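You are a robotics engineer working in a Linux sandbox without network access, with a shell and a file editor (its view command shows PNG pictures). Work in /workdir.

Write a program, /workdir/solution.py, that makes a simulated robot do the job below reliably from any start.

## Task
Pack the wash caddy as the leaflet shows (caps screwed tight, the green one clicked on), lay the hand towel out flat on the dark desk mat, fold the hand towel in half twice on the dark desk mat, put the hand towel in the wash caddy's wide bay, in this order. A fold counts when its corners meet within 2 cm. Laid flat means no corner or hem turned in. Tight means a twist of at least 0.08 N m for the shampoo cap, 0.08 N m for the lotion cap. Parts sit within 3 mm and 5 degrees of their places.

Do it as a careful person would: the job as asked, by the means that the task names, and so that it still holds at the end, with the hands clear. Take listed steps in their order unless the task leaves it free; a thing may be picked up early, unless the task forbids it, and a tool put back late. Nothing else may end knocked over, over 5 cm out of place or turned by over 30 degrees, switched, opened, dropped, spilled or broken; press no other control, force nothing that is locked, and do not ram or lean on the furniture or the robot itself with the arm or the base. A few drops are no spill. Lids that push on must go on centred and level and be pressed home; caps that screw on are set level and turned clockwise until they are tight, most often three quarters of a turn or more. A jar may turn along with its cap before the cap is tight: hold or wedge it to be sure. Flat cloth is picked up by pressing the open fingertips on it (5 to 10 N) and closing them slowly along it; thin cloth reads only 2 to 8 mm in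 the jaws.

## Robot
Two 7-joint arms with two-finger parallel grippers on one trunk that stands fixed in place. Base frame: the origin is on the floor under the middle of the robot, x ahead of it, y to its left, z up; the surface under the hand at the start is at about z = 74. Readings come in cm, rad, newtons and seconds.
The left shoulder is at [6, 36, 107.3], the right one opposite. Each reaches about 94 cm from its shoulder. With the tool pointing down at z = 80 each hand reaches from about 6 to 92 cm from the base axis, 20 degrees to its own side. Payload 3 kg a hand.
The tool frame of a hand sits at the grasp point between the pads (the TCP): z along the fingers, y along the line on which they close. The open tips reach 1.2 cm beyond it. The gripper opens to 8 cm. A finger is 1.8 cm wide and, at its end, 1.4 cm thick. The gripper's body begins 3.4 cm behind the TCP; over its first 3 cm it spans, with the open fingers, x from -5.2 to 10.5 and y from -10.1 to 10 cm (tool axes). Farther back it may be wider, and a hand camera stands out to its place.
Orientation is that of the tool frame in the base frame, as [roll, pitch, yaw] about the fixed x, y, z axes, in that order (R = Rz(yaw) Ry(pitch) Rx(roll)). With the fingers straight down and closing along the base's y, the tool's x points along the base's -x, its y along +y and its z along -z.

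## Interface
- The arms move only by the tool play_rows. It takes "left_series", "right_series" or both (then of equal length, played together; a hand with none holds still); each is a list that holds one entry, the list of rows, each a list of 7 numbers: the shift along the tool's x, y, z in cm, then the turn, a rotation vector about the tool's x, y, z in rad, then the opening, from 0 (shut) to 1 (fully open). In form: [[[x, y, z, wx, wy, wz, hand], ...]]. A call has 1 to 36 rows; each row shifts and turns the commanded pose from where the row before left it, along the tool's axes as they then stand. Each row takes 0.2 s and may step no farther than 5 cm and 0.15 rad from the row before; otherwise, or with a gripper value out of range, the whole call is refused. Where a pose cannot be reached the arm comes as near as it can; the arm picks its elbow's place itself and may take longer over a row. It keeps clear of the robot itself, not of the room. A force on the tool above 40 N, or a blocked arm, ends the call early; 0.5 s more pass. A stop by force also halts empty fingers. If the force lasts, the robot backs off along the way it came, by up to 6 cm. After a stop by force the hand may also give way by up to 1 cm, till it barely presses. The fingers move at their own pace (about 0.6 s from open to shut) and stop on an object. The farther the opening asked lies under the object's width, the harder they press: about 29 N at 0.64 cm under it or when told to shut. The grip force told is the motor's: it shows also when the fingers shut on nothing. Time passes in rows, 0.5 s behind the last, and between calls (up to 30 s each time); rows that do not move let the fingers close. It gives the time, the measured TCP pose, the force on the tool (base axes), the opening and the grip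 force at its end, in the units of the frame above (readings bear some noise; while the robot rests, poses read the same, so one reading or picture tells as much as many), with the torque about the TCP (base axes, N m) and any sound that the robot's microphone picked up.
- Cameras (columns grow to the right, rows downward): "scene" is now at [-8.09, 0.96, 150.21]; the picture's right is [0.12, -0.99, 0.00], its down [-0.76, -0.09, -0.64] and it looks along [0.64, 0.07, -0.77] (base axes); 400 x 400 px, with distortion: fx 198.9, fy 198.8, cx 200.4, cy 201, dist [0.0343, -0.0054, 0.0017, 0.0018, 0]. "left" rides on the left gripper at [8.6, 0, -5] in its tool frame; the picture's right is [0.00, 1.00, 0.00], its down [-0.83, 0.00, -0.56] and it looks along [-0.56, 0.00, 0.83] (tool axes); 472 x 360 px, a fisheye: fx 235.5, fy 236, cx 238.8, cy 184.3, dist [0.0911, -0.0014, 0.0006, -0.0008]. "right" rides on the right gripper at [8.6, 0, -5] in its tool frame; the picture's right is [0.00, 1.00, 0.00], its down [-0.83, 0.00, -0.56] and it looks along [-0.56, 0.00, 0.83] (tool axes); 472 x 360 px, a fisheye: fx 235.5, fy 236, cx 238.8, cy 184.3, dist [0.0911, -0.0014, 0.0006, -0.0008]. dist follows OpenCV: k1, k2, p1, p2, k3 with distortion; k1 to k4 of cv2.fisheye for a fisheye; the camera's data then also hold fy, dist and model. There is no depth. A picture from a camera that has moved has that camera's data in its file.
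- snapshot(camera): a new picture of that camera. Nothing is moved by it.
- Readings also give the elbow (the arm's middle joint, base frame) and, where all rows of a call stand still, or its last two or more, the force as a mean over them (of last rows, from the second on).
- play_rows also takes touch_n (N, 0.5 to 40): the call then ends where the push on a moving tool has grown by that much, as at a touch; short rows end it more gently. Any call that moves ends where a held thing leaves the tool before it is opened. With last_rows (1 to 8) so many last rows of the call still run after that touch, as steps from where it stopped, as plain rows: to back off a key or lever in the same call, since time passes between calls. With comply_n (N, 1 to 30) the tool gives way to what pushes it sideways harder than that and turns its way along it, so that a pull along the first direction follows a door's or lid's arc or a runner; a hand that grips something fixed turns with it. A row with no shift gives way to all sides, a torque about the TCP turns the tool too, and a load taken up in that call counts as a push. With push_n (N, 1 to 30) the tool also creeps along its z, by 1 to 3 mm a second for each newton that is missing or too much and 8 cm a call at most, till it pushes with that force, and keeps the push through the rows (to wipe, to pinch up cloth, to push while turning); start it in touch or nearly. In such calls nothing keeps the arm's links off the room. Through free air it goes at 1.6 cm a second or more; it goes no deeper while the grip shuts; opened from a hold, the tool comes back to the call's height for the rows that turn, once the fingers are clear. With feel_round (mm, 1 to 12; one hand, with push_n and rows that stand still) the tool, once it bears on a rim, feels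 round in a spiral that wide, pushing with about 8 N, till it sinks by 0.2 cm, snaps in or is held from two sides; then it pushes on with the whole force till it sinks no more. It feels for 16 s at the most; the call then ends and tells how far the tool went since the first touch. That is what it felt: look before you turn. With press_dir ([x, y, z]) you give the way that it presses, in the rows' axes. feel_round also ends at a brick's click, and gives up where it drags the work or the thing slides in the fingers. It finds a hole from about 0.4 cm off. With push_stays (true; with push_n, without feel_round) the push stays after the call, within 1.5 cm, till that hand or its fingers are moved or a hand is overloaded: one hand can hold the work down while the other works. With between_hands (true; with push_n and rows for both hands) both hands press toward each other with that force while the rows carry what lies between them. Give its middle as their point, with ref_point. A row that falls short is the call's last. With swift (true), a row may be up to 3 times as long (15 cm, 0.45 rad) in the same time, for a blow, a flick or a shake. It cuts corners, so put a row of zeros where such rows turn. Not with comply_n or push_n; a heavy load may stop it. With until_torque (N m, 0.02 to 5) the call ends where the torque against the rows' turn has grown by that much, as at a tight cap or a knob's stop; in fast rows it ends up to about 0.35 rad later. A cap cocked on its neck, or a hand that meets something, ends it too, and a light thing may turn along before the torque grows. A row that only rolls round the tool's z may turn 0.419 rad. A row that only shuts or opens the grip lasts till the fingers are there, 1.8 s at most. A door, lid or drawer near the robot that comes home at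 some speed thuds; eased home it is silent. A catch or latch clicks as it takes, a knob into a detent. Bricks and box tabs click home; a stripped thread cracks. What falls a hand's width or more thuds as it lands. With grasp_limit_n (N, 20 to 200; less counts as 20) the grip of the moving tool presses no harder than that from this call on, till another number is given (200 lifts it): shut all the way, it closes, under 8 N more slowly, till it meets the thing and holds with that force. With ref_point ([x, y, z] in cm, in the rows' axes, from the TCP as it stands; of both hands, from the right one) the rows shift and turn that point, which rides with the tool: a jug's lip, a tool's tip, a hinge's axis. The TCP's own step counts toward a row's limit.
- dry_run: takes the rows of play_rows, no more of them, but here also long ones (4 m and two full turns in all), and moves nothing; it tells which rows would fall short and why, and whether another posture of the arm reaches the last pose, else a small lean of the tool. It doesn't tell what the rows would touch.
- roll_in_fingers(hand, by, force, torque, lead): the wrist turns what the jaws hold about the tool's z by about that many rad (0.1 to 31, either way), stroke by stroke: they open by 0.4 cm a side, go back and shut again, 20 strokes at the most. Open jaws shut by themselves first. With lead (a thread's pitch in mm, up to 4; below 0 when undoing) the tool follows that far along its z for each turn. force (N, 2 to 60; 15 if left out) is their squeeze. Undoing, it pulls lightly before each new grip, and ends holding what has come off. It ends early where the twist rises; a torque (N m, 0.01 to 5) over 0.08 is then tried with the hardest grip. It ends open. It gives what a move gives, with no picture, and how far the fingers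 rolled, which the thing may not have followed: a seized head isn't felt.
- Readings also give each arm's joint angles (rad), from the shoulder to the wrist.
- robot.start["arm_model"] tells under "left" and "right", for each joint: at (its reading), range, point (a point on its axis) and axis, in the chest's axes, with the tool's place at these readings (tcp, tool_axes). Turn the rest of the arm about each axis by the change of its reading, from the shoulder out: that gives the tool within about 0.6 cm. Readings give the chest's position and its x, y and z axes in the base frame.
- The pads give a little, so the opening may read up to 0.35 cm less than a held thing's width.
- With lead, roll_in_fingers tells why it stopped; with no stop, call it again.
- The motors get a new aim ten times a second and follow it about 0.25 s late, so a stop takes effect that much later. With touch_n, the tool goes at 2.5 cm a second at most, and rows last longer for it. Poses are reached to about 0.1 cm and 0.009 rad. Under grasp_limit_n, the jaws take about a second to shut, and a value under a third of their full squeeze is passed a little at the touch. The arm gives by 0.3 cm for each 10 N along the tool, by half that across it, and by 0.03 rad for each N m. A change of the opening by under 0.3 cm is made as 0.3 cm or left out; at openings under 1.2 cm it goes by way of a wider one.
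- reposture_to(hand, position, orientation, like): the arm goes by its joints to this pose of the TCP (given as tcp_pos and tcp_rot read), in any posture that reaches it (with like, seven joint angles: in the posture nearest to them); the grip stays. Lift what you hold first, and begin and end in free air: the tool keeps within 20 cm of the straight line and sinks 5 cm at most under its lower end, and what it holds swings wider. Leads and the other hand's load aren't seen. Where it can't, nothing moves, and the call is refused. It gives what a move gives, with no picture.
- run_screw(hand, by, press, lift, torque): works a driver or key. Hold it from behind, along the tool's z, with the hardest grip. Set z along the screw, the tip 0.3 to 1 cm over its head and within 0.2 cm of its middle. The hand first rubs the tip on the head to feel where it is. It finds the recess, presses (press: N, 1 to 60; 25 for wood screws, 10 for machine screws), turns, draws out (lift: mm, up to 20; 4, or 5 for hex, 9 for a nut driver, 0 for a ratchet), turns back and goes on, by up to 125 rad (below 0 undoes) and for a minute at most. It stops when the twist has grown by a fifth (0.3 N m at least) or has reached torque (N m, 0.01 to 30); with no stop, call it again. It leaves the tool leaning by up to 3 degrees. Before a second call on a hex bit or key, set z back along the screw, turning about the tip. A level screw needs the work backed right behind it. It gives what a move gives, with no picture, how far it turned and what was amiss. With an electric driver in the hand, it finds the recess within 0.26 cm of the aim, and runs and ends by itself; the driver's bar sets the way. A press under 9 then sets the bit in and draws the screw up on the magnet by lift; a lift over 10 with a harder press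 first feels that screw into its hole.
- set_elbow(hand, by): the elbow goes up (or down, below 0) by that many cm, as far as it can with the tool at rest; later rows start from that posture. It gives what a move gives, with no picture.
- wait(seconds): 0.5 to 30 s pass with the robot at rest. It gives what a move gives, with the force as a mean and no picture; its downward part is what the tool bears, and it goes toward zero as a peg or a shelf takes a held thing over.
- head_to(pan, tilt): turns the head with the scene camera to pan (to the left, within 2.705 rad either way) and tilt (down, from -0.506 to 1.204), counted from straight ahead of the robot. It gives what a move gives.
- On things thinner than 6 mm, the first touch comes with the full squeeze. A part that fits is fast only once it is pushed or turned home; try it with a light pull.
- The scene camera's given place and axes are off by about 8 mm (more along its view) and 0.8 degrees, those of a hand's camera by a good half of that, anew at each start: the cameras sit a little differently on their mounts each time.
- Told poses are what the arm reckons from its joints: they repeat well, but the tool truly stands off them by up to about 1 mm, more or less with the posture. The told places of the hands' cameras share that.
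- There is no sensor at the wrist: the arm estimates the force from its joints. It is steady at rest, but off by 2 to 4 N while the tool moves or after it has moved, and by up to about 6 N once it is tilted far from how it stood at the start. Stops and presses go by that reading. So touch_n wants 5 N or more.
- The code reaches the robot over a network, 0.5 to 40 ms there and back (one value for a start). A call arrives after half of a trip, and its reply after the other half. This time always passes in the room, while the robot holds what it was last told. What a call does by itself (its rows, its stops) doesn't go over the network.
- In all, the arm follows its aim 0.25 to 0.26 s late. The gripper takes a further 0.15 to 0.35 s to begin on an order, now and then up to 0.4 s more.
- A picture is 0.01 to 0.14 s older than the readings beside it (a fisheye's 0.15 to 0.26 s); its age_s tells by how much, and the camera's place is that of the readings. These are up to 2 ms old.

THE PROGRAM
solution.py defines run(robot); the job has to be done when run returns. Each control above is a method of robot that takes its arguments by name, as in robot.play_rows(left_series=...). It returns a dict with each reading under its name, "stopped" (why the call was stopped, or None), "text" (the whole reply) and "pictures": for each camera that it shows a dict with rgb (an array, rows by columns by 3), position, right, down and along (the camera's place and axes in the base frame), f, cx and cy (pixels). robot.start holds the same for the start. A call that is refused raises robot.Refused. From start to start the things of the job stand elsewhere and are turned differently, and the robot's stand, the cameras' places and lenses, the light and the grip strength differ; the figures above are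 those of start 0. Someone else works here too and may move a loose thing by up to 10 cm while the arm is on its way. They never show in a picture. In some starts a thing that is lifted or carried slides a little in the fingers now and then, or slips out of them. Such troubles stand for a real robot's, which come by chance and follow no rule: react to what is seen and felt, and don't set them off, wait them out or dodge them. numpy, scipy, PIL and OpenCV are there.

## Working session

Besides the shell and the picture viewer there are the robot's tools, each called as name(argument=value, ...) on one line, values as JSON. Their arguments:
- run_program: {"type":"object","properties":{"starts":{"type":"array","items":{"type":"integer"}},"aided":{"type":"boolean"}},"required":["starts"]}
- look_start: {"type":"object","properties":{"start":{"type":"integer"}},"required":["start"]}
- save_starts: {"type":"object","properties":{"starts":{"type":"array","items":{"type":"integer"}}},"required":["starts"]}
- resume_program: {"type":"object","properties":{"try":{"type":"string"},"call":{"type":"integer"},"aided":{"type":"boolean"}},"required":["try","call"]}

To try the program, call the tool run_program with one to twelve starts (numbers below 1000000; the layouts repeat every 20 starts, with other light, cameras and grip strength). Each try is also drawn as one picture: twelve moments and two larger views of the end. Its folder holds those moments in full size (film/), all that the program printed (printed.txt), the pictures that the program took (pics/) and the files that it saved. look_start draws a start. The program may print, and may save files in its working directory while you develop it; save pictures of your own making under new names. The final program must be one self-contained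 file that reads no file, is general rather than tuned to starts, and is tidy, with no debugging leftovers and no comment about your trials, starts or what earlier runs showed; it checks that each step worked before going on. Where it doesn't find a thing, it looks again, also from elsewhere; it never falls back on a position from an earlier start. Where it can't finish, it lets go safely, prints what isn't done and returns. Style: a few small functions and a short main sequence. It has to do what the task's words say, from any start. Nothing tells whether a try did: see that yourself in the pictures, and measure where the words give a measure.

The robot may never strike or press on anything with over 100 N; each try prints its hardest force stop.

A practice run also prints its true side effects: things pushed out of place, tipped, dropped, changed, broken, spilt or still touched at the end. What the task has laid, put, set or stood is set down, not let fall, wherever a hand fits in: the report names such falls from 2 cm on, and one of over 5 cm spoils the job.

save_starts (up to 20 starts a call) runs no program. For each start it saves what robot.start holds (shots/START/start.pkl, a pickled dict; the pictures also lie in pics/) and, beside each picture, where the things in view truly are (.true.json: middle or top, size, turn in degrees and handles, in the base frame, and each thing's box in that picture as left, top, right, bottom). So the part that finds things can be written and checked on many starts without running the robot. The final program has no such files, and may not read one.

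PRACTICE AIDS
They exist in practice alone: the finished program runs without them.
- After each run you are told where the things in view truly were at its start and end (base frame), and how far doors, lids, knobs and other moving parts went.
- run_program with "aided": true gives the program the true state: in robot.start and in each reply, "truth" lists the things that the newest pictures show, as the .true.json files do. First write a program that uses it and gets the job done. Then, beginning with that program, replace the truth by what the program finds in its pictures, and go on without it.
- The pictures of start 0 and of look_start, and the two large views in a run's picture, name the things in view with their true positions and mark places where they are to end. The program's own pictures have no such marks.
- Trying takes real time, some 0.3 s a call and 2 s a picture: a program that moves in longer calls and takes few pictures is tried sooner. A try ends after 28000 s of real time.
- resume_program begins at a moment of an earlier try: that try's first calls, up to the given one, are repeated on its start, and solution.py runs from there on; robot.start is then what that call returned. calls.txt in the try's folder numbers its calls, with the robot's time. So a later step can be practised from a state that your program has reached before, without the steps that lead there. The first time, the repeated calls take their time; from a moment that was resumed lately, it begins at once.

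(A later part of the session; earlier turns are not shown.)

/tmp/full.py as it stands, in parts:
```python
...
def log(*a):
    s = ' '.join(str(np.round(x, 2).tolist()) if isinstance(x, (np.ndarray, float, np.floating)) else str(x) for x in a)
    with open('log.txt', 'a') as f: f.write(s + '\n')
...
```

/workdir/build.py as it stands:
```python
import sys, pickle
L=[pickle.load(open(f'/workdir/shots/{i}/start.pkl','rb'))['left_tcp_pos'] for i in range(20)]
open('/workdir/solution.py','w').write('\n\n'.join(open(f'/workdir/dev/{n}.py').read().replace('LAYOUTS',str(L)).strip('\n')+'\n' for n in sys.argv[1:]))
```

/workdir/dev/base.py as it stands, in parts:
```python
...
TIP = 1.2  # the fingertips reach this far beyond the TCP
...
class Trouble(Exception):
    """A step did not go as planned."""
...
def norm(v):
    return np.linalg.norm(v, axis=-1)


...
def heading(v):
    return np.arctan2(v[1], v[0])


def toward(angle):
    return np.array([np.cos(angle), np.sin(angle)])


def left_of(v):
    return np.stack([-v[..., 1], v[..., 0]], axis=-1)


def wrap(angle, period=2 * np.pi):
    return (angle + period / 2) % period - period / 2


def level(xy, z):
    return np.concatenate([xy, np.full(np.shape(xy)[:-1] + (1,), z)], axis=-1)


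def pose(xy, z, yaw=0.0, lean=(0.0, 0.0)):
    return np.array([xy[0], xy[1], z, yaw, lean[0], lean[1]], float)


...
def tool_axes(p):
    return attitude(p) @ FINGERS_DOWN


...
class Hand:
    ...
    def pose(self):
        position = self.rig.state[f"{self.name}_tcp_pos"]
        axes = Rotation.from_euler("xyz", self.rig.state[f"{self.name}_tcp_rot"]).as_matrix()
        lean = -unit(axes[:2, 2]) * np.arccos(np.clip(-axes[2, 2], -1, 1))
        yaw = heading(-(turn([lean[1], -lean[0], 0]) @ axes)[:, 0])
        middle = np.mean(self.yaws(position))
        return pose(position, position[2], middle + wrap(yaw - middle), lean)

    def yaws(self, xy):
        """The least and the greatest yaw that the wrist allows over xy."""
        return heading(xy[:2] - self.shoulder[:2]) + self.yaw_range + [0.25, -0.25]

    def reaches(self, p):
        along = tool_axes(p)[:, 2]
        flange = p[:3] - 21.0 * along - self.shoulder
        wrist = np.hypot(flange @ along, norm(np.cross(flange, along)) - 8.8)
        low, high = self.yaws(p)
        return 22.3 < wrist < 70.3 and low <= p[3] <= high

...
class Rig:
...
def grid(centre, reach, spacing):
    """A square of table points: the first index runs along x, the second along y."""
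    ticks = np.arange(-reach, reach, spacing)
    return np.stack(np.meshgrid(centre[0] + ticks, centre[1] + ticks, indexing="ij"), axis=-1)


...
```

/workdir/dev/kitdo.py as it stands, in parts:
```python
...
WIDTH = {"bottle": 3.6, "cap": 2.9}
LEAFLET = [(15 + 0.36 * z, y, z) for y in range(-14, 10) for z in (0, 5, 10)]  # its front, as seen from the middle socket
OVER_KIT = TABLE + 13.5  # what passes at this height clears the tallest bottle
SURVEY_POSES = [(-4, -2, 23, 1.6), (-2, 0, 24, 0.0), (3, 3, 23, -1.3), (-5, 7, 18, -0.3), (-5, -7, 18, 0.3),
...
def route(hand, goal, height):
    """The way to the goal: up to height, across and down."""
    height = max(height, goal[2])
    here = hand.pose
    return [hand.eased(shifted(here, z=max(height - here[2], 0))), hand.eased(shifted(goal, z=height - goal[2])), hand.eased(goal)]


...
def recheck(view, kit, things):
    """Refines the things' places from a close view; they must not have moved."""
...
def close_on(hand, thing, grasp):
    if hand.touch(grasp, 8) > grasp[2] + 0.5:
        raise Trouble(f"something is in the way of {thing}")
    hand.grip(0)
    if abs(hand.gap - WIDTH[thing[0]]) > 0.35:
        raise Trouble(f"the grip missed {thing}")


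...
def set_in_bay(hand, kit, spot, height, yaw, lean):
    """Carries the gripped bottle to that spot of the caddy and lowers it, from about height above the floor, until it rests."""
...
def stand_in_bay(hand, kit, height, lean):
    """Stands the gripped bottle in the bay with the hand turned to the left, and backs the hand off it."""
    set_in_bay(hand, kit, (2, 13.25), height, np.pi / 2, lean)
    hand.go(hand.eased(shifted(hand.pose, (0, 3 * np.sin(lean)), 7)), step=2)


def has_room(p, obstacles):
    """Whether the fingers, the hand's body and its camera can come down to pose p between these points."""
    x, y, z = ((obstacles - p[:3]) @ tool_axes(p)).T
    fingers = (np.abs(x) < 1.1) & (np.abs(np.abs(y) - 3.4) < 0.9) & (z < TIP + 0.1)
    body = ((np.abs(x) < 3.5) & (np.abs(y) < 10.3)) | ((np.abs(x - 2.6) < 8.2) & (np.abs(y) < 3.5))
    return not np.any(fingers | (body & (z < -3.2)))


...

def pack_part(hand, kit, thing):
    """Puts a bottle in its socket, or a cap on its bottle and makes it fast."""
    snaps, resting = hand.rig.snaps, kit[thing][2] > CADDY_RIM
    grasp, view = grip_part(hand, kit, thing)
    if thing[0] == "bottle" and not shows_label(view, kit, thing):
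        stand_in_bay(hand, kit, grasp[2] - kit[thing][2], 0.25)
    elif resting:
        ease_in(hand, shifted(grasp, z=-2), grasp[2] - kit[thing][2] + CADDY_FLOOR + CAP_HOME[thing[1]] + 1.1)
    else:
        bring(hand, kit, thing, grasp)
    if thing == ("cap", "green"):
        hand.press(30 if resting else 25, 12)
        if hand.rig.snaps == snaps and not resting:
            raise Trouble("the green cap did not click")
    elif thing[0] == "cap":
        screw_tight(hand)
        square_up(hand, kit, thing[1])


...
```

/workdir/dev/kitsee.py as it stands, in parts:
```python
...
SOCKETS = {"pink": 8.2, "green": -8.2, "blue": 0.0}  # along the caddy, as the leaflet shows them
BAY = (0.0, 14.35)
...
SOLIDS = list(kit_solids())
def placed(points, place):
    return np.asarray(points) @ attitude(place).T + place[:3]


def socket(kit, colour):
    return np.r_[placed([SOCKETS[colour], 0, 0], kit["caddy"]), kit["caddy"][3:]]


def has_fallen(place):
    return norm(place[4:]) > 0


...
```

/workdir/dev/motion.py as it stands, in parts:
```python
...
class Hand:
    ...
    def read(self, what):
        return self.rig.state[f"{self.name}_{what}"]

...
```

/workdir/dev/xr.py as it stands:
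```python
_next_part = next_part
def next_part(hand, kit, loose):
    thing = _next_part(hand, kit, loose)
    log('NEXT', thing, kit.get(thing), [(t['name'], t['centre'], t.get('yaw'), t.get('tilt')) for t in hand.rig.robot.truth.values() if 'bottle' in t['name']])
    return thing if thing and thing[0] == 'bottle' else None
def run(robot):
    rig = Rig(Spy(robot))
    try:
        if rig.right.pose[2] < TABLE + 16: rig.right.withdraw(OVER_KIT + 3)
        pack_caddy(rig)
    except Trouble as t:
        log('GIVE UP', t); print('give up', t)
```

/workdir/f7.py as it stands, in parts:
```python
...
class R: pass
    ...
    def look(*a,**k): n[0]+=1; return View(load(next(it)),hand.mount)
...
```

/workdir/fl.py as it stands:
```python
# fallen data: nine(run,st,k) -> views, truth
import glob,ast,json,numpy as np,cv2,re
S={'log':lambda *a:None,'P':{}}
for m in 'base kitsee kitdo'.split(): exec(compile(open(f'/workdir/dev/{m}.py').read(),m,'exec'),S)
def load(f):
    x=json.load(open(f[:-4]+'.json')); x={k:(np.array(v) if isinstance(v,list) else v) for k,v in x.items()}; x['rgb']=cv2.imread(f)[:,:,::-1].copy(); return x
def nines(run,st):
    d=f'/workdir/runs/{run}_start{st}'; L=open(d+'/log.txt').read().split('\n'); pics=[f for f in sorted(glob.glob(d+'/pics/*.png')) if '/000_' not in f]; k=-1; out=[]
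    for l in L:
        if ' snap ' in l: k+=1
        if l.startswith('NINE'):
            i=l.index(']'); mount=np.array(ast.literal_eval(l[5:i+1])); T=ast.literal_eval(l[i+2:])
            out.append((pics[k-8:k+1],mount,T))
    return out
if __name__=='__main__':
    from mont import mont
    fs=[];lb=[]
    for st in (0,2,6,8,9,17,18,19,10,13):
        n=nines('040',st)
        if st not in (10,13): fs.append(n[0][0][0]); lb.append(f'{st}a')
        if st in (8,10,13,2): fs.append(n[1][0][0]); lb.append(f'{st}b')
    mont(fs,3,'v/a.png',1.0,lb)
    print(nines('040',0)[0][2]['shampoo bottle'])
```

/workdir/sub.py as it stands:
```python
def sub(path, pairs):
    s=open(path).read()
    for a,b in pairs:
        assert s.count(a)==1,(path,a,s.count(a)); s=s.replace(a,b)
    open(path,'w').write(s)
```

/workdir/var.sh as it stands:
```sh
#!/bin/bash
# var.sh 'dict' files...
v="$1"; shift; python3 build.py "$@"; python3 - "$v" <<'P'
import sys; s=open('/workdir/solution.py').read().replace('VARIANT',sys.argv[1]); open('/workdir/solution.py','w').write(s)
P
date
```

View /workdir/v/a.png

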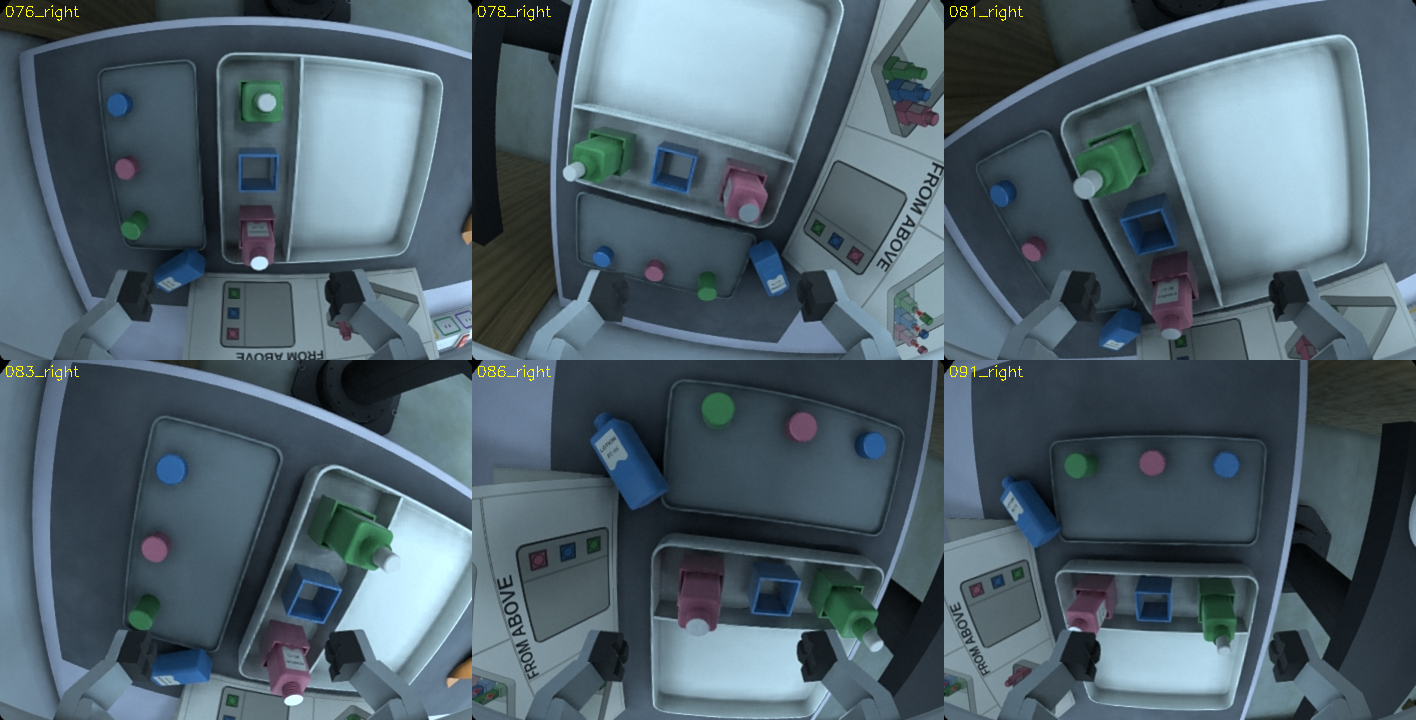

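```bash
cd /workdir && python3 - <<'E'
import json,glob,numpy as np
R=[]
for i in range(20):
    T={}
    for f in glob.glob(f'shots/{i}/pics/*.true.json'):
        d=json.load(open(f)); d=d if isinstance(d,list) else d.get('things',d)
        for t in d: T[t['name']]=t
    l,c=T['wash caddy leaflet'],T['wash caddy']
    a=np.radians(l['yaw']+90); u=np.array([np.cos(a),np.sin(a)]); v=np.array([-u[1],u[0]])
    p=np.array(l['centre'][:2])-np.array(c['centre'][:2])
    print(i,c['centre'],l['size'],l['yaw'],p.round(1),(p-u*l['size'][1]/2-v*l['size'][0]/2).round(1),(p+u*l['size'][1]/2-v*l['size'][0]/2).round(1))
E
```

```text
0 [53.5, -7.0, 76.3] [42.0, 19.3, 26.5] -86.0 [27.7  3. ] [ 19.5 -18.6] [ 38.8 -17.3]
1 [58.5, -22.0, 76.3] [42.0, 19.3, 26.5] -92.0 [28.2  1.7] [ 17.8 -19. ] [ 37.1 -19.6]
2 [53.5, -12.0, 76.3] [42.0, 19.3, 26.5] -92.0 [28.8  0.5] [ 18.4 -20.2] [ 37.7 -20.8]
3 [53.5, -27.0, 76.3] [42.0, 19.3, 26.5] -93.0 [29.4  0.6] [ 18.7 -19.9] [ 37.9 -20.9]
4 [48.5, -17.0, 76.3] [42.0, 19.3, 26.5] -99.0 [29.7  3.3] [ 16.9 -15.9] [ 35.9 -19. ]
5 [53.5, -12.0, 76.3] [42.0, 19.3, 26.5] -86.0 [28.   2.1] [ 19.8 -19.5] [ 39.1 -18.2]
6 [43.5, -27.0, 76.3] [42.0, 19.3, 26.5] -92.0 [28.   1.6] [ 17.6 -19.1] [ 36.9 -19.7]
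7 [48.5, -27.0, 76.3] [42.0, 19.3, 26.5] -90.0 [27. -1.] [ 17.4 -22. ] [ 36.6 -22. ]
8 [53.5, -17.0, 76.3] [42.0, 19.3, 26.5] -88.0 [26.8  1. ] [ 17.9 -20.3] [ 37.2 -19.7]
9 [43.5, -12.0, 76.3] [42.0, 19.3, 26.5] -90.0 [27. -1.] [ 17.4 -22. ] [ 36.6 -22. ]
10 [53.5, -17.0, 76.3] [42.0, 19.3, 26.5] -82.0 [29.4  3.4] [ 22.8 -18.7] [ 41.9 -16.1]
11 [48.5, -17.0, 76.3] [42.0, 19.3, 26.5] -93.0 [29.2  2.7] [ 18.5 -17.8] [ 37.7 -18.8]
12 [48.5, -17.0, 76.3] [42.0, 19.3, 26.5] -93.0 [29.4  2.3] [ 18.7 -18.2] [ 37.9 -19.2]
13 [43.5, -17.0, 76.3] [42.0, 19.3, 26.5] -84.0 [28.3  1.9] [ 20.9 -20. ] [ 40.1 -18. ]
14 [48.5, -17.0, 76.3] [42.0, 19.3, 26.5] -91.0 [29.4  1.7] [ 19.4 -19.1] [ 38.7 -19.5]
15 [48.5, -17.0, 76.3] [42.0, 19.3, 26.5] -88.0 [29.   0.3] [ 20.1 -21. ] [ 39.4 -20.4]
16 [48.5, -17.0, 76.3] [42.0, 19.3, 26.5] -91.0 [27.7 -0.6] [ 17.7 -21.4] [ 37.  -21.8]
17 [53.5, -17.0, 76.3] [42.0, 19.3, 26.5] -91.0 [26.8  2.4] [ 16.8 -18.4] [ 36.1 -18.8]
18 [53.5, -22.0, 76.3] [42.0, 19.3, 26.5] -98.0 [29.6  2.3] [ 17.1 -17.2] [ 36.2 -19.8]
19 [58.5, -27.0, 76.3] [42.0, 19.3, 26.5] -83.0 [28.5  2.8] [ 21.5 -19.2] [ 40.6 -16.9]
```

```bash
cd /workdir && python3 - <<'E'
from sub import sub
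s=open('dev/kitdo.py').read()
a=s.index('def has_room'); b=s.index('def pack_part')
s=s[:a]+'''def obstacles(kit):
    """Points of what the hand must keep off: the kit, the caddy's rim, the leaflet behind it and the table."""
    rim = level(np.vstack([np.linspace(a, b, 20) for a, b in combinations(product((-13.5, 13.5), (-4.7, 4.7)), 2)]), 4.1)
    leaflet = [(17 + 0.36 * z, y, z) for y, z in product(range(-12, 12), range(26))]
    table = level(grid((0, -10), 35, 2.0), -0.2).reshape(-1, 3)
    return np.vstack([placed(np.vstack([rim, leaflet, table]), kit["caddy"]), *(placed(solid.points, kit[solid.thing]) for solid in SOLIDS)])


def has_room(p, points):
    """Whether the fingers, the hand's body and its camera can come down to pose p between these points."""
    x, y, z = ((points - p[:3]) @ tool_axes(p)).T
    fingers = (np.abs(x) < 1.1) & (np.abs(np.abs(y) - 3.4) < 0.9) & (z < TIP + 0.1)
    body = ((np.abs(x) < 3.5) & (np.abs(y) < 10.3)) | ((np.abs(x - 2.6) < 8.2) & (np.abs(y) < 3.5))
    return not np.any(fingers | (body & (z < -3.2)))


def fallen_grip(hand, kit, thing):
    """The plainest grip with room across a fallen bottle, or None: its pose, height on the bottle, side and pitch.

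    With side 1 the camera is over the bottle's neck; the pitch leans the wrist toward the neck.
    """
    points = obstacles(kit)
    choices = product((7.3, 4.4, 1.8), (1, -1), (0.1, 0.3, 0.6), (0, 0.2, -0.2, 0.35, -0.35), (0, 0.25, -0.25, 0.45, -0.45))
    for height, side, pitch, roll, skew in sorted(choices, key=lambda c: (c[0] < 7 or c[1] < 0) / 2 + np.abs(c[2:]).sum()):
        point, neckward = placed([0, 0, height], kit[thing]), toward(heading(kit[thing][4:]) + skew)
        yaw = np.mean(hand.yaws(point))
        grasp = pose(point, point[2], yaw + wrap(heading(-side * neckward) - yaw), pitch * neckward + roll * left_of(neckward))
        grasp[:3] -= TIP * tool_axes(grasp)[:, 2]
        if hand.reaches(grasp) and has_room(grasp, points):
            return grasp, height, side, pitch


def raise_bottle(hand, kit, thing):
    """Stands a fallen bottle up in the bay, or lays it there if the grip doesn't allow that."""
    if not (grip := fallen_grip(hand, kit, thing)):
        raise Trouble(f"there is no room to grip the fallen {thing}")
    grasp, height, side, pitch = grip
    slant = norm(kit[thing][4:]) - pitch  # of the bottle against the fingers
    log('RAISE', grasp, height, side, pitch, slant)
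    hover = np.r_[grasp[:3] - 7 * tool_axes(grasp)[:, 2], grasp[3:]]
    recheck(hand.look(*route(hand, hover, OVER_KIT + TIP), opening=5.5), kit, [thing])
    close_on(hand, thing, grasp)
    if height > 7 and (side > 0 or slant < 0.6):
        stand_in_bay(hand, kit, height + TIP * np.cos(slant), side * min(slant - 0.1, 1.4))
    else:
        set_in_bay(hand, kit, BAY, 3.0, 0.0, side * (slant - np.pi / 2))


'''+s[b:]
s=s.replace('''LEAFLET = [(15 + 0.36 * z, y, z) for y in range(-14, 10) for z in (0, 5, 10)]  # its front, as seen from the middle socket
''','')
open('dev/kitdo.py','w').write(s)
E
python3 f7.py | grep -v '^[0-9]* 1' | cut -c1-110; cat > f8.py <<'E'
from fl import *
import pickle,sys
globals().update({k:v for k,v in S.items() if not k.startswith('__')})
class R: pass
r=R(); r.start=pickle.load(open(f'shots/2/start.pkl','rb')); hand=Rig(r).right
def mk(cx,cy,done):
    kit={'caddy':pose((cx,cy-9.75),74.6)}
    for c,x,xc in (('pink',-8.5,0),('green',0,8.5),('blue',8.5,-8.5)):
        kit['bottle',c]=socket(kit,c) if c in done else pose((cx+x,cy-20.8),74.4); kit['cap',c]=pose((cx+xc,cy-27.5),74.4)
    return kit
kit=mk(53.5,-12,['pink','green']); kit['bottle','blue']=np.array([67.65, -30.83, 77.07, 2.1, 1.07, -1.32])
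print(fallen_grip(hand,kit,('bottle','blue')))
for cx,cy in ((53.5,-12),(43.5,-27),(58.5,-27)):
  for x in (-8.5,0,8.5):
    o=[]
    for h in np.arange(0,6.2,0.52):
        kit=mk(cx,cy,['pink','green']); t=('bottle','blue')
        kit[t]=pose(np.array([cx+x,cy-20.8])+2*toward(h),76.3,h,1.55*toward(h))
        for c in SOCKETS:
            if min(norm(kit['cap',c][:2]-placed([0,0,z],kit[t])[:2]) for z in range(10))<3.3: kit['cap',c][:2]+=(0,-40)
        g=fallen_grip(hand,kit,t); o.append('-' if not g else 'S' if g[1]>7 and g[2]>0 else 'l')
    print(cx,cy,x,*o)
E
python3 f8.py
```

```text
0 0 n6 bp:90/90 e0.3  bg:0/0 e0.2  bb:0/0 e0.2  cp:0/0 e0.2  cb:0/0 e0.2  cg:0/0 e0.2  ('bottle', 'pink')
     ('bottle', 'pink') ([42.01, -36.13, 77.82, 1.26, -0.03, -0.1], 7.3, 1, 0.1)
     ('bottle', 'pink') ([42.02, -36.13, 77.83, 1.26, -0.03, -0.1], 7.3, 1, 0.1)
2 0 n6 bp:0/0 e0.1  bg:0/0 e0.2  bb:85/85 e0.2  cp:0/0 e0.2  cb:0/0 e0.1  cg:0/0 e0.1  ('bottle', 'blue')
     ('bottle', 'blue') ([57.27, -41.67, 78.2, 1.93, 0.04, -0.09], 7.3, 1, 0.1)
     ('bottle', 'blue') ([57.29, -41.67, 78.22, 1.93, 0.04, -0.09], 7.3, 1, 0.1)
4 0 n3 bp:0/0 e0.1  bg:0/0 e0.1  bb:0/0 e0.2  cp:0/0 e0.2  cb:0/0 e0.1  cg:0/0 e0.2  ('bottle', 'green')
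6 0 n6 bp:84/84 e0.1  bg:0/0 e0.1  bb:0/0 e0.1  cp:0/0 e0.2  cb:0/0 e0.1  cg:0/0 e0.2  ('bottle', 'green')
     ('bottle', 'pink') None
     ('bottle', 'pink') None
8 0 n6 bp:0/0 e0.1  bg:0/0 e0.1  bb:90/90 e0.1  cp:0/0 e0.1  cb:0/0 e0.1  cg:0/0 e0.1  ('bottle', 'blue')
     ('bottle', 'blue') ([71.81, -46.05, 77.13, 1.64, 0.01, -0.1], 7.3, 1, 0.1)
     ('bottle', 'blue') ([71.8, -46.05, 77.15, 1.63, 0.01, -0.1], 7.3, 1, 0.1)
9 0 n6 bp:90/89 e0.2  bg:30/30 e0.2  bb:0/0 e0.2  cp:0/0 e0.2  cb:0/0 e0.2  cg:0/0 e0.2  ('bottle', 'pink')
     ('bottle', 'pink') ([38.78, -33.15, 77.57, 0.0, 0.1, 0.0], 7.3, -1, 0.1)
     ('bottle', 'green') ([48.14, -32.93, 82.97, 3.15, 0.1, 0.0], 7.3, 1, 0.1)
     ('bottle', 'pink') ([38.84, -33.23, 77.63, 0.0, 0.1, 0.0], 7.3, -1, 0.1)
     ('bottle', 'green') ([48.16, -32.98, 83.07, 3.16, 0.1, 0.0], 7.3, 1, 0.1)
10 0 n6 bp:0/0 e0.1  bg:33/32 e0.2  bb:0/0 e0.1  cp:0/0 e0.1  cb:0/0 e0.1  cg:0/0 e0.1  ('bottle', 'green')
     ('bottle', 'green') ([58.49, -37.24, 82.91, 3.09, 0.1, -0.01], 7.3, 1, 0.1)
     ('bottle', 'green') ([58.51, -37.22, 82.88, 3.09, 0.1, -0.0], 7.3, 1, 0.1)
13 0 n3 bp:0/0 e0.1  bg:0/0 e0.1  bb:0/0 e0.1  cp:0/0 e0.1  cb:0/0 e0.2  cg:0/0 e0.1  ('bottle', 'green')
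17 0 n6 bp:0/0 e0.1  bg:0/0 e0.1  bb:90/90 e0.1  cp:0/0 e0.1  cb:0/0 e0.1  cg:0/0 e0.1  ('bottle', 'blue')
     ('bottle', 'blue') ([56.49, -45.8, 77.51, 1.09, -0.05, -0.09], 7.3, 1, 0.1)
     ('bottle', 'blue') ([56.51, -45.81, 77.42, 1.09, -0.05, -0.09], 7.3, 1, 0.1)
18 0 n6 bp:23/22 e0.2  bg:0/0 e0.2  bb:0/0 e0.2  cp:0/0 e0.2  cb:0/0 e0.2  cg:0/0 e0.2  ('bottle', 'pink')
     ('bottle', 'pink') ([49.68, -36.71, 83.27, -1.56, -0.0, 0.1], 7.3, 1, 0.1)
     ('bottle', 'pink') ([49.69, -36.69, 83.26, -1.57, -0.0, 0.1], 7.3, 1, 0.1)
19 0 n6 bp:0/0 e0.0  bg:90/89 e0.2  bb:0/0 e0.1  cp:0/0 e0.1  cb:0/0 e0.1  cg:0/0 e0.1  ('bottle', 'green')
     ('bottle', 'green') ([54.16, -55.56, 77.45, 1.0, 0.11, -0.19], 7.3, 1, 0.1)
     ('bottle', 'green') ([54.19, -55.54, 77.45, 1.0, 0.11, -0.19], 7.3, 1, 0.1)
(array([ 72.45851133, -37.11822022,  77.10307966,  -0.88962165,
         0.22245688,  -0.59204133]), 7.3, -1, 0.6)
53.5 -12 -8.5 S S l - S S S S S S S S
53.5 -12 0 S l l l l l S S S S l S
53.5 -12 8.5 l - - - l S S S S S S l
43.5 -27 -8.5 S l l - - - l S S S S S
43.5 -27 0 S l l l l l S S S S l S
43.5 -27 8.5 l - - - l S S S S S S l
58.5 -27 -8.5 S S l - S S S S S S S S
58.5 -27 0 S l l l l l S S S S l S
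58.5 -27 8.5 l - - - l S S S S S S l
```

```bash
cd /workdir && python3 - <<'E'
from sub import sub
sub('dev/kitdo.py',[('''the kit, the caddy's rim, the leaflet behind it and the table."""''','''the kit, the caddy's rim and the leaflet, wall and table around it."""'''),
('''    table = level(grid((0, -10), 35, 2.0), -0.2).reshape(-1, 3)
    return np.vstack([placed(np.vstack([rim, leaflet, table]), kit["caddy"]), *(placed(solid.points, kit[solid.thing]) for solid in SOLIDS)])
''','''    wall = list(product(range(-30, 30), [-35.5], range(0, 26, 2)))
    table = level(grid((0, -10), 35, 2.0), -0.2).reshape(-1, 3)
    room = placed(np.vstack([rim, leaflet, wall, table]), kit["caddy"])
    return np.vstack([room, *(placed(solid.points, kit[solid.thing]) for solid in SOLIDS)])
''')])
sub('dev/xr.py',[("def next_part(hand, kit, loose):\n","_n = [0]\ndef next_part(hand, kit, loose):\n    _n[0] += 1\n    if _n[0] > 10: return None\n")])
E
./var.sh "{}" base dbg kitsee kitdo xr
```

```text
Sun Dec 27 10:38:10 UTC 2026
```

resume_program(try="039_start142", call=54, aided=true)

```text
start 142: the program ran to its end; ended at 445 s after 153 calls; force stops 0; side effects: none; picture: runs/042_start142/film.png
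truly, at the start (base frame, cm): shampoo bottle middle [45.0, -32.8, 79.4], turned -90.0 degrees; lotion bottle middle [62.0, -32.8, 79.4], turned -90.0 degrees; mist bottle middle [53.5, -32.8, 80.2], turned -90.0 degrees; shampoo cap middle [53.5, -39.5, 75.4], turned -90.0 degrees; lotion cap middle [45.0, -39.5, 75.4], turned -90.0 degrees; mist cap middle [62.0, -39.5, 76.2], turned -90.0 degrees; hand towel middle [54.9, 26.5, 76.6], its own corners [[47.3, 36.1, 74.3], [59.6, 33.6, 74.3], [69.5, 22.6, 74.6], [53.3, 33.6, 76.8]], 23% lying open; dark desk mat top [58.5, 4.0, 74.0], turned -90.0 degrees; wash caddy's wide bay top [53.5, -7.4, 74.6], turned -90.0 degrees; bottle tray middle [53.5, -36.0, 74.6], turned -90.0 degrees; wash caddy middle [53.5, -12.0, 76.3], turned -90.0 degrees; wash caddy leaflet middle [82.3, -11.5, 87.3], turned -92.0 degrees; socket bar switch middle [93.9, 29.8, 82.1], turned to -6.0 degrees (shut -6.0, open 6.0)
truly, at the end (base frame, cm): shampoo bottle middle [61.6, -21.9, 79.6], turned -90.0 degrees; lotion bottle middle [70.6, -34.4, 76.3], turned -141.0 degrees; mist bottle middle [45.4, -21.9, 80.4], turned -90.0 degrees; shampoo cap middle [53.5, -39.5, 75.4], turned -90.0 degrees; lotion cap middle [45.0, -39.5, 75.4], turned -90.0 degrees; mist cap middle [62.0, -39.5, 76.2], turned -90.0 degrees; hand towel middle [54.9, 26.5, 76.6], its own corners [[47.3, 36.1, 74.3], [59.6, 33.6, 74.3], [69.5, 22.6, 74.6], [53.3, 33.6, 76.8]], 23% lying open; dark desk mat top [58.5, 4.0, 74.0], turned -90.0 degrees; wash caddy's wide bay top [53.5, -7.4, 74.6], turned -90.0 degrees; bottle tray middle [53.5, -36.0, 74.6], turned -90.0 degrees; wash caddy middle [53.5, -12.0, 76.3], turned -90.0 degrees; wash caddy leaflet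 middle [82.3, -11.5, 87.3], turned -92.0 degrees; socket bar switch middle [93.9, 29.8, 82.1], turned to -6.0 degrees (shut -6.0, open 6.0)
truly, parts that move: socket bar switch turns from -6 (shut) to 6 (open) degrees: -6 at the start, -6 to -6 on the way, -6 at the end
trying again: there is no room to grip the fallen ('bottle', 'blue')
trying again: there is no room to grip the fallen ('bottle', 'blue')
trying again: there is no room to grip the fallen ('bottle', 'blue')
trying again: there is no room to grip the fallen ('bottle', 'blue')
trying again: there is no room to grip the fallen ('bottle', 'blue')
trying again: there is no room to grip the fallen ('bottle', 'blue')
trying again: there is no room to grip the fallen ('bottle', 'blue')
trying again: there is no room to grip the fallen ('bottle', 'blue')
trying again: there is no room to grip the fallen ('bottle', 'blue')
trying again: there is no room to grip the fallen ('bottle', 'blue')
```

```bash
cd /workdir && grep -E "KIT" runs/042_start142/log.txt | head -1 | cut -c1-400; cat > f9.py <<'E'
from fl import *
import pickle,sys,re
src=open('dev/kitdo.py').read()
class R: pass
r=R(); r.start=pickle.load(open(f'shots/2/start.pkl','rb'))
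for x0,y0 in ((17,-12),(17,-11),(18,-11),(18,-10),(19,-9)):
    exec(src.replace('(17 + 0.36',f'({x0} + 0.36').replace('range(-12, 12)',f'range({y0}, 12)'),S)
    globals().update({k:v for k,v in S.items() if not k.startswith('__')}); hand=Rig(r).right
    cx,cy=53.5,-12
    for d in (0,0.3,-0.3):
        kit={'caddy':pose((cx,cy-9.75+d),74.6)}
        for c,xc in (('pink',0),('green',8.5),('blue',-8.5)):
            kit['bottle',c]=socket(kit,c); kit['cap',c]=pose((cx+xc,cy-27.5),74.4)
        kit['bottle','blue']=np.array([67.65, -30.83, 77.07, 2.1, 1.07, -1.32])
        g=fallen_grip(hand,kit,('bottle','blue')); print(x0,y0,d,g and (g[0].round(2),g[1:]))
E
python3 f9.py
```

```text
KIT {'caddy': [0.11, -0.25, 74.6, -0.01], 'bp': [0.13, -0.21, 74.59, -0.0], 'cp': [0.08, -0.14, 74.39], 'bg': [0.08, -0.12, 74.59, -0.01], 'cg': [0.08, -0.16, 74.4], 'bb': [-2.97, 3.62, 77.1, 2.1], 'cb': [0.1, -0.12, 74.38]} [0.15, -0.658, -0.141, -0.003, -0.012, 0.007, -0.001, 0.001]
17 -12 0 None
17 -12 0.3 None
17 -12 -0.3 None
17 -11 0 (array([ 7.225e+01, -3.688e+01,  7.726e+01,  2.250e+00,  3.000e-02,
       -3.600e-01]), (7.3, 1, 0.3))
17 -11 0.3 (array([ 7.225e+01, -3.688e+01,  7.726e+01,  2.250e+00,  3.000e-02,
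       -3.600e-01]), (7.3, 1, 0.3))
17 -11 -0.3 (array([ 7.225e+01, -3.688e+01,  7.726e+01,  2.250e+00,  3.000e-02,
       -3.600e-01]), (7.3, 1, 0.3))
18 -11 0 (array([ 72.  , -36.62,  77.31,   1.8 ,  -0.17,  -0.14]), (7.3, 1, 0.1))
18 -11 0.3 (array([ 72.36, -36.78,  77.28,   2.  ,   0.13,  -0.27]), (7.3, 1, 0.3))
18 -11 -0.3 (array([ 7.214e+01, -3.687e+01,  7.726e+01,  2.000e+00, -6.000e-02,
       -3.600e-01]), (7.3, 1, 0.3))
18 -10 0 (array([ 72.43, -36.73,  77.28,   2.25,   0.19,  -0.23]), (7.3, 1, 0.3))
18 -10 0.3 (array([ 72.43, -36.73,  77.28,   2.25,   0.19,  -0.23]), (7.3, 1, 0.3))
18 -10 -0.3 (array([ 72.43, -36.73,  77.28,   2.25,   0.19,  -0.23]), (7.3, 1, 0.3))
19 -9 0 (array([ 72.43, -36.73,  77.28,   2.25,   0.19,  -0.23]), (7.3, 1, 0.3))
19 -9 0.3 (array([ 72.43, -36.73,  77.28,   2.25,   0.19,  -0.23]), (7.3, 1, 0.3))
19 -9 -0.3 (array([ 72.43, -36.73,  77.28,   2.25,   0.19,  -0.23]), (7.3, 1, 0.3))
```

```bash
cd /workdir && python3 - <<'E'
from sub import sub
sub('dev/kitdo.py',[('(17 + 0.36','(18 + 0.36'),('range(-12, 12)','range(-11, 12)')])
sub('dev/xr.py',[("    return thing if thing and","    if thing and has_fallen(kit[thing]) and not fallen_grip(hand, kit, thing): return log('NO ROOM')\n    return thing if thing and"),('> 10','> 8')])
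E
./var.sh "{}" base dbg kitsee kitdo xr
```

```text
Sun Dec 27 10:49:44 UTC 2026
```

resume_program(try="039_start142", call=54, aided=true)

```text
start 142: the program ran to its end; ended at 504 s after 173 calls; force stops 0; side effects: wash lotion was dropped, not set down; picture: runs/043_start142/film.png
truly, at the start (base frame, cm): shampoo bottle middle [45.0, -32.8, 79.4], turned -90.0 degrees; lotion bottle middle [62.0, -32.8, 79.4], turned -90.0 degrees; mist bottle middle [53.5, -32.8, 80.2], turned -90.0 degrees; shampoo cap middle [53.5, -39.5, 75.4], turned -90.0 degrees; lotion cap middle [45.0, -39.5, 75.4], turned -90.0 degrees; mist cap middle [62.0, -39.5, 76.2], turned -90.0 degrees; hand towel middle [54.9, 26.5, 76.6], its own corners [[47.3, 36.1, 74.3], [59.6, 33.6, 74.3], [69.5, 22.6, 74.6], [53.3, 33.6, 76.8]], 23% lying open; dark desk mat top [58.5, 4.0, 74.0], turned -90.0 degrees; wash caddy's wide bay top [53.5, -7.4, 74.6], turned -90.0 degrees; bottle tray middle [53.5, -36.0, 74.6], turned -90.0 degrees; wash caddy middle [53.5, -12.0, 76.3], turned -90.0 degrees; wash caddy leaflet middle [82.3, -11.5, 87.3], turned -92.0 degrees; socket bar switch middle [93.9, 29.8, 82.1], turned to -6.0 degrees (shut -6.0, open 6.0)
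truly, at the end (base frame, cm): shampoo bottle middle [61.6, -22.0, 79.6], turned -90.0 degrees; lotion bottle middle [57.7, -12.0, 76.4], turned -174.0 degrees; mist bottle middle [45.3, -21.9, 80.4], turned -90.0 degrees; shampoo cap middle [53.5, -39.5, 75.4], turned -90.0 degrees; lotion cap middle [45.0, -39.5, 75.4], turned -90.0 degrees; mist cap middle [62.0, -39.5, 76.2], turned -90.0 degrees; hand towel middle [54.9, 26.5, 76.6], its own corners [[47.3, 36.1, 74.3], [59.6, 33.6, 74.3], [69.5, 22.6, 74.6], [53.3, 33.6, 76.8]], 23% lying open; dark desk mat top [58.5, 4.0, 74.0], turned -90.0 degrees; wash caddy's wide bay top [53.5, -7.5, 74.6], turned -90.0 degrees; bottle tray middle [53.5, -36.0, 74.6], turned -90.0 degrees; wash caddy middle [53.5, -12.1, 76.3], turned -90.0 degrees; wash caddy leaflet middle [82.4, -11.4, 87.3], turned -92.0 degrees; socket bar switch middle [93.9, 29.8, 82.1], turned to -6.0 degrees (shut -6.0, open 6.0)
truly, parts that move: socket bar switch turns from -6 (shut) to 6 (open) degrees: -6 at the start, -6 to -6 on the way, -6 at the end
trying again: a pose was out of reach
trying again: the grip missed ('bottle', 'blue')
trying again: a pose was out of reach
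trying again: a pose was out of reach
trying again: a pose was out of reach
trying again: a pose was out of reach
trying again: a pose was out of reach
```

```bash
cd /workdir && d=$(ls -d runs/*_start142 | tail -1); grep -vE " snap |SURVEY|KIT" $d/log.txt | cut -c1-260 | sed -n 7,60p
```

```text
FALLEN blue [np.float64(0.7648725212464589), np.float64(0.9300911854103343)] [[72.9, -37.27, 76.0, 2.41, -0.91, 1.12], [67.65, -30.81, 77.07, 2.09, 1.07, -1.32]]
NEXT ('bottle', 'blue') [67.65, -30.81, 77.07, 2.09, 1.07, -1.32] [('shampoo bottle', [61.6, -21.9, 79.6], -90.0, 0), ('lotion bottle', [70.6, -34.4, 76.3], -141.0, 97), ('mist bottle', [45.4, -21.9, 80.4], -90.0, 0), ('bottle tray', [53.5, -36.0, 74.6], -90.0
RAISE [72.13, -36.85, 77.27, 2.0, -0.06, -0.36] 7.3 1 0.3 1.4
  #14 t=132.3 r=54   r:p[71.81, -39.27, 83.74] F[-1.0, 0.7, 0.1] g5.51 q[-0.5, 0.7, 0.5, 1.8, 0.1, 0.7, -2.3]
AIM [('bottle', 'blue')] 0.85 [[-0.02, 0.24]]
  #16 t=136.0 r=61  {'touch_n': 8} r:p[72.17, -36.87, 77.32] F[-2.2, 0.0, 0.5] g5.51 q[-0.5, 0.8, 0.4, 1.8, 0.1, 0.6, -2.2]
  #17 t=137.8 r=64   r:p[72.26, -36.92, 77.72] F[-3.0, -1.9, 6.4] g3.56 q[-0.5, 0.8, 0.4, 1.8, 0.1, 0.6, -2.2]
  #18 t=138.7 r=66   r:p[72.24, -36.91, 78.86] F[-1.1, -0.9, -1.4] g3.56 q[-0.5, 0.8, 0.4, 1.8, 0.1, 0.6, -2.2]
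  #19 t=143.8 r=78   r:p[55.76, -8.67, 96.71] F[-0.5, -2.9, -0.8] g3.56 q[0.4, 0.5, 0.4, 1.7, -0.8, 1.7, -0.6] right hand out of reach, approached as far as the arm can: row 23 (row 23: the arm would meet the other arm; short by 0.0 cm and 0.122 rad)
TROUBLE a pose was out of reach
  #20 t=145.3 r=80   r:p[55.76, -8.7, 96.67] F[-1.0, -3.1, -0.4] g5.45 q[0.4, 0.6, 0.4, 1.7, -0.8, 1.7, -0.6] heard: thud
  #21 t=146.0 r=81   r:p[55.76, -8.7, 96.67] F[-1.0, -3.1, -0.3] g5.45 q[0.4, 0.6, 0.4, 1.7, -0.8, 1.7, -0.6]
  #22 t=148.7 r=85   r:p[49.47, -31.98, 96.87] F[-0.2, -2.0, 0.0] g7.95 q[-0.1, -0.2, 0.2, 2.5, -0.3, 0.8, -1.2]
  #24 t=152.7 r=91   r:p[51.59, -30.04, 98.07] F[-2.3, -0.2, -0.1] g7.95 q[-0.1, -0.0, 0.2, 2.3, 0.0, 1.1, 0.1]
  #26 t=156.3 r=97   r:p[56.65, -26.99, 96.97] F[-1.8, 0.3, -0.7] g7.95 q[-0.1, 0.1, 0.2, 2.3, 0.3, 0.9, 1.2]
  #28 t=160.5 r=104   r:p[48.68, -23.03, 92.07] F[-1.9, -0.4, -1.2] g7.95 q[-0.0, 0.0, 0.3, 2.4, 0.2, 0.9, 0.4]
  #30 t=164.7 r=112   r:p[48.66, -37.05, 91.98] F[-1.2, 0.0, -1.3] g7.95 q[-0.2, 0.0, 0.2, 2.5, -0.1, 0.9, -0.2]
  #32 t=170.5 r=120   r:p[59.55, -32.97, 92.98] F[-0.5, -0.3, -0.1] g7.95 q[-0.1, 0.2, 0.2, 2.2, -0.4, 0.8, -1.3]
FALLEN blue [np.float64(0.6975308641975309), np.float64(0.7936046511627907)] [[51.56, -15.11, 76.57, 1.2, 0.68, 1.46], [54.97, -7.78, 76.3, 1.09, -0.64, -1.39]]
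NEXT ('bottle', 'blue') [54.97, -7.8, 76.32, 1.08, -0.65, -1.4] [('shampoo bottle', [61.6, -21.9, 79.6], -90.0, 0), ('lotion bottle', [52.8, -12.1, 76.4], 155.0, 90), ('mist bottle', [45.4, -21.9, 80.4], -90.0, 0), ('bottle tray', [53.5, -36.0, 74.6], -90.0, 0
RAISE [51.89, -14.53, 77.73, 1.59, 0.0, -0.1] 7.3 1 0.1 1.44
  #34 t=180.4 r=139   r:p[51.91, -15.26, 84.72] F[-1.2, -0.5, -0.1] g5.45 q[-0.0, 0.3, 0.4, 2.4, -0.1, 0.4, -1.2]
AIM [('bottle', 'blue')] 0.81 [[0.0, 0.27]]
  #36 t=184.3 r=145  {'touch_n': 8} r:p[51.89, -14.53, 77.73] F[-1.9, 0.6, 0.1] g5.45 q[0.1, 0.5, 0.3, 2.4, -0.2, 0.3, -1.1]
  #37 t=186.3 r=149   r:p[51.89, -14.6, 77.73] F[-1.7, -0.2, 0.5] g4.03 q[0.0, 0.5, 0.3, 2.4, -0.2, 0.3, -1.1]
TROUBLE the grip missed ('bottle', 'blue')
  #38 t=187.8 r=151   r:p[51.9, -14.6, 77.73] F[-1.5, 0.1, 0.4] g5.54 q[0.0, 0.5, 0.3, 2.4, -0.2, 0.3, -1.1]
  #39 t=189.3 r=152   r:p[51.9, -14.5, 90.48] F[-1.1, 0.1, -1.1] g5.54 q[-0.1, 0.2, 0.5, 2.4, 0.0, 0.6, -1.2]
  #40 t=191.8 r=156   r:p[49.73, -32.01, 97.09] F[-2.1, -2.4, -1.2] g7.99 q[-0.2, -0.2, 0.4, 2.5, -0.3, 0.8, -1.3]
  #42 t=195.8 r=161   r:p[51.63, -30.02, 98.03] F[-2.4, 0.8, -1.7] g7.99 q[-0.3, -0.0, 0.4, 2.3, 0.0, 1.1, 0.1]
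  #44 t=199.4 r=166   r:p[56.6, -27.02, 97.02] F[-2.1, 0.5, -0.4] g7.99 q[-0.3, 0.1, 0.4, 2.3, 0.3, 0.9, 1.2]
  #46 t=203.7 r=173   r:p[48.78, -22.99, 91.94] F[-2.4, -0.1, -0.7] g7.99 q[-0.2, 0.1, 0.4, 2.4, 0.1, 0.9, 0.5]
  #48 t=207.6 r=181   r:p[48.68, -37.0, 91.97] F[-3.7, -0.8, -0.3] g7.99 q[-0.3, 0.0, 0.3, 2.5, -0.1, 0.9, -0.2]
  #50 t=213.6 r=191   r:p[59.65, -33.04, 93.04] F[-0.2, -1.3, 1.0] g7.99 q[-0.3, 0.2, 0.5, 2.2, -0.5, 0.8, -1.2]
FALLEN blue [np.float64(0.72782874617737), np.float64(0.7557471264367817)] [[51.7, -15.1, 76.56, 1.24, 0.54, 1.51], [54.41, -7.44, 76.37, 1.23, -0.52, -1.47]]
NEXT ('bottle', 'blue') [54.41, -7.45, 76.38, 1.22, -0.52, -1.47] [('shampoo bottle', [61.6, -21.9, 79.6], -90.0, 0), ('lotion bottle', [52.6, -11.8, 76.4], 161.0, 90), ('mist bottle', [45.4, -21.9, 80.4], -90.0, 0), ('bottle tray', [53.5, -36.0, 74.6], -90.0,
RAISE [51.97, -14.45, 77.67, 1.48, -0.01, -0.1] 7.3 1 0.1 1.46
  #52 t=224.0 r=211   r:p[51.77, -15.16, 84.54] F[-1.4, -0.3, 1.2] g5.51 q[-0.2, 0.3, 0.6, 2.4, -0.2, 0.4, -1.0]
AIM [('bottle', 'blue')] 0.87 [[0.04, 0.71]]
  #54 t=227.7 r=218  {'touch_n': 8} r:p[52.02, -14.5, 77.74] F[-0.3, 0.3, 0.8] g5.51 q[-0.0, 0.5, 0.4, 2.4, -0.3, 0.3, -0.8]
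  #55 t=229.2 r=221   r:p[52.06, -14.58, 77.67] F[-1.1, -0.1, 0.0] g3.83 q[-0.0, 0.5, 0.4, 2.4, -0.3, 0.3, -0.8]
  #56 t=230.2 r=222   r:p[51.99, -14.59, 79.23] F[-1.6, 0.4, -1.1] g3.83 q[-0.1, 0.5, 0.4, 2.4, -0.3, 0.3, -0.9]
  #57 t=233.9 r=229   r:p[55.74, -8.65, 96.49] F[-0.1, -3.9, -1.8] g3.83 q[0.3, 0.6, 0.5, 1.6, -0.8, 1.7, -0.5] right hand out of reach, approached as far as the arm can: row 16 (row 16: the arm would meet the other arm; short by 0.0 cm and 0.105 rad)
TROUBLE a pose was out of reach
  #58 t=235.2 r=231   r:p[55.74, -8.65, 96.5] F[-0.2, -3.1, -0.4] g5.54 q[0.3, 0.6, 0.5, 1.6, -0.8, 1.7, -0.5] heard: thud
  #59 t=235.9 r=232   r:p[55.74, -8.65, 96.5] F[-0.2, -3.1, -0.2] g5.54 q[0.3, 0.6, 0.5, 1.6, -0.8, 1.7, -0.5]
  #60 t=238.6 r=236   r:p[49.64, -32.07, 97.1] F[-0.2, 0.6, -0.3] g7.99 q[-0.2, -0.2, 0.4, 2.5, -0.3, 0.8, -1.3]
  #62 t=242.6 r=242   r:p[51.63, -30.09, 98.02] F[-2.2, -0.2, -0.4] g7.99 q[-0.2, -0.0, 0.4, 2.3, 0.0, 1.1, 0.1]
  #64 t=246.2 r=248   r:p[56.73, -26.96, 96.99] F[-0.8, -0.6, -0.2] g7.99 q[-0.2, 0.1, 0.3, 2.3, 0.3, 0.9, 1.2]
  #66 t=250.4 r=255   r:p[48.59, -23.08, 92.07] F[-0.9, -0.4, -1.1] g7.99 q[-0.2, 0.0, 0.4, 2.4, 0.1, 0.9, 0.5]
  #68 t=254.3 r=263   r:p[48.67, -37.04, 91.97] F[-1.7, -0.2, -0.8] g7.99 q[-0.3, 0.0, 0.3, 2.5, -0.1, 0.9, -0.2]
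  #70 t=260.1 r=274   r:p[59.67, -33.09, 93.03] F[-0.6, -1.8, 0.6] g7.99 q[-0.3, 0.2, 0.4, 2.2, -0.5, 0.8, -1.2]
FALLEN blue [np.float64(0.7406340057636888), np.float64(0.6802507836990596)] [[57.72, -7.36, 76.32, 4.67, -0.09, -1.54], [57.22, -15.59, 76.62, 4.63, 0.1, 1.61]]
NEXT ('bottle', 'blue') [57.72, -7.36, 76.32, 4.67, -0.09, -1.54] [('shampoo bottle', [61.6, -21.9, 79.6], -90.0, 0), ('lotion bottle', [57.2, -12.0, 76.4], 177.0, 90), ('mist bottle', [45.4, -21.9, 80.4], -90.0, 0), ('bottle tray', [53.5, -36.0, 74.6], -90.0,
```

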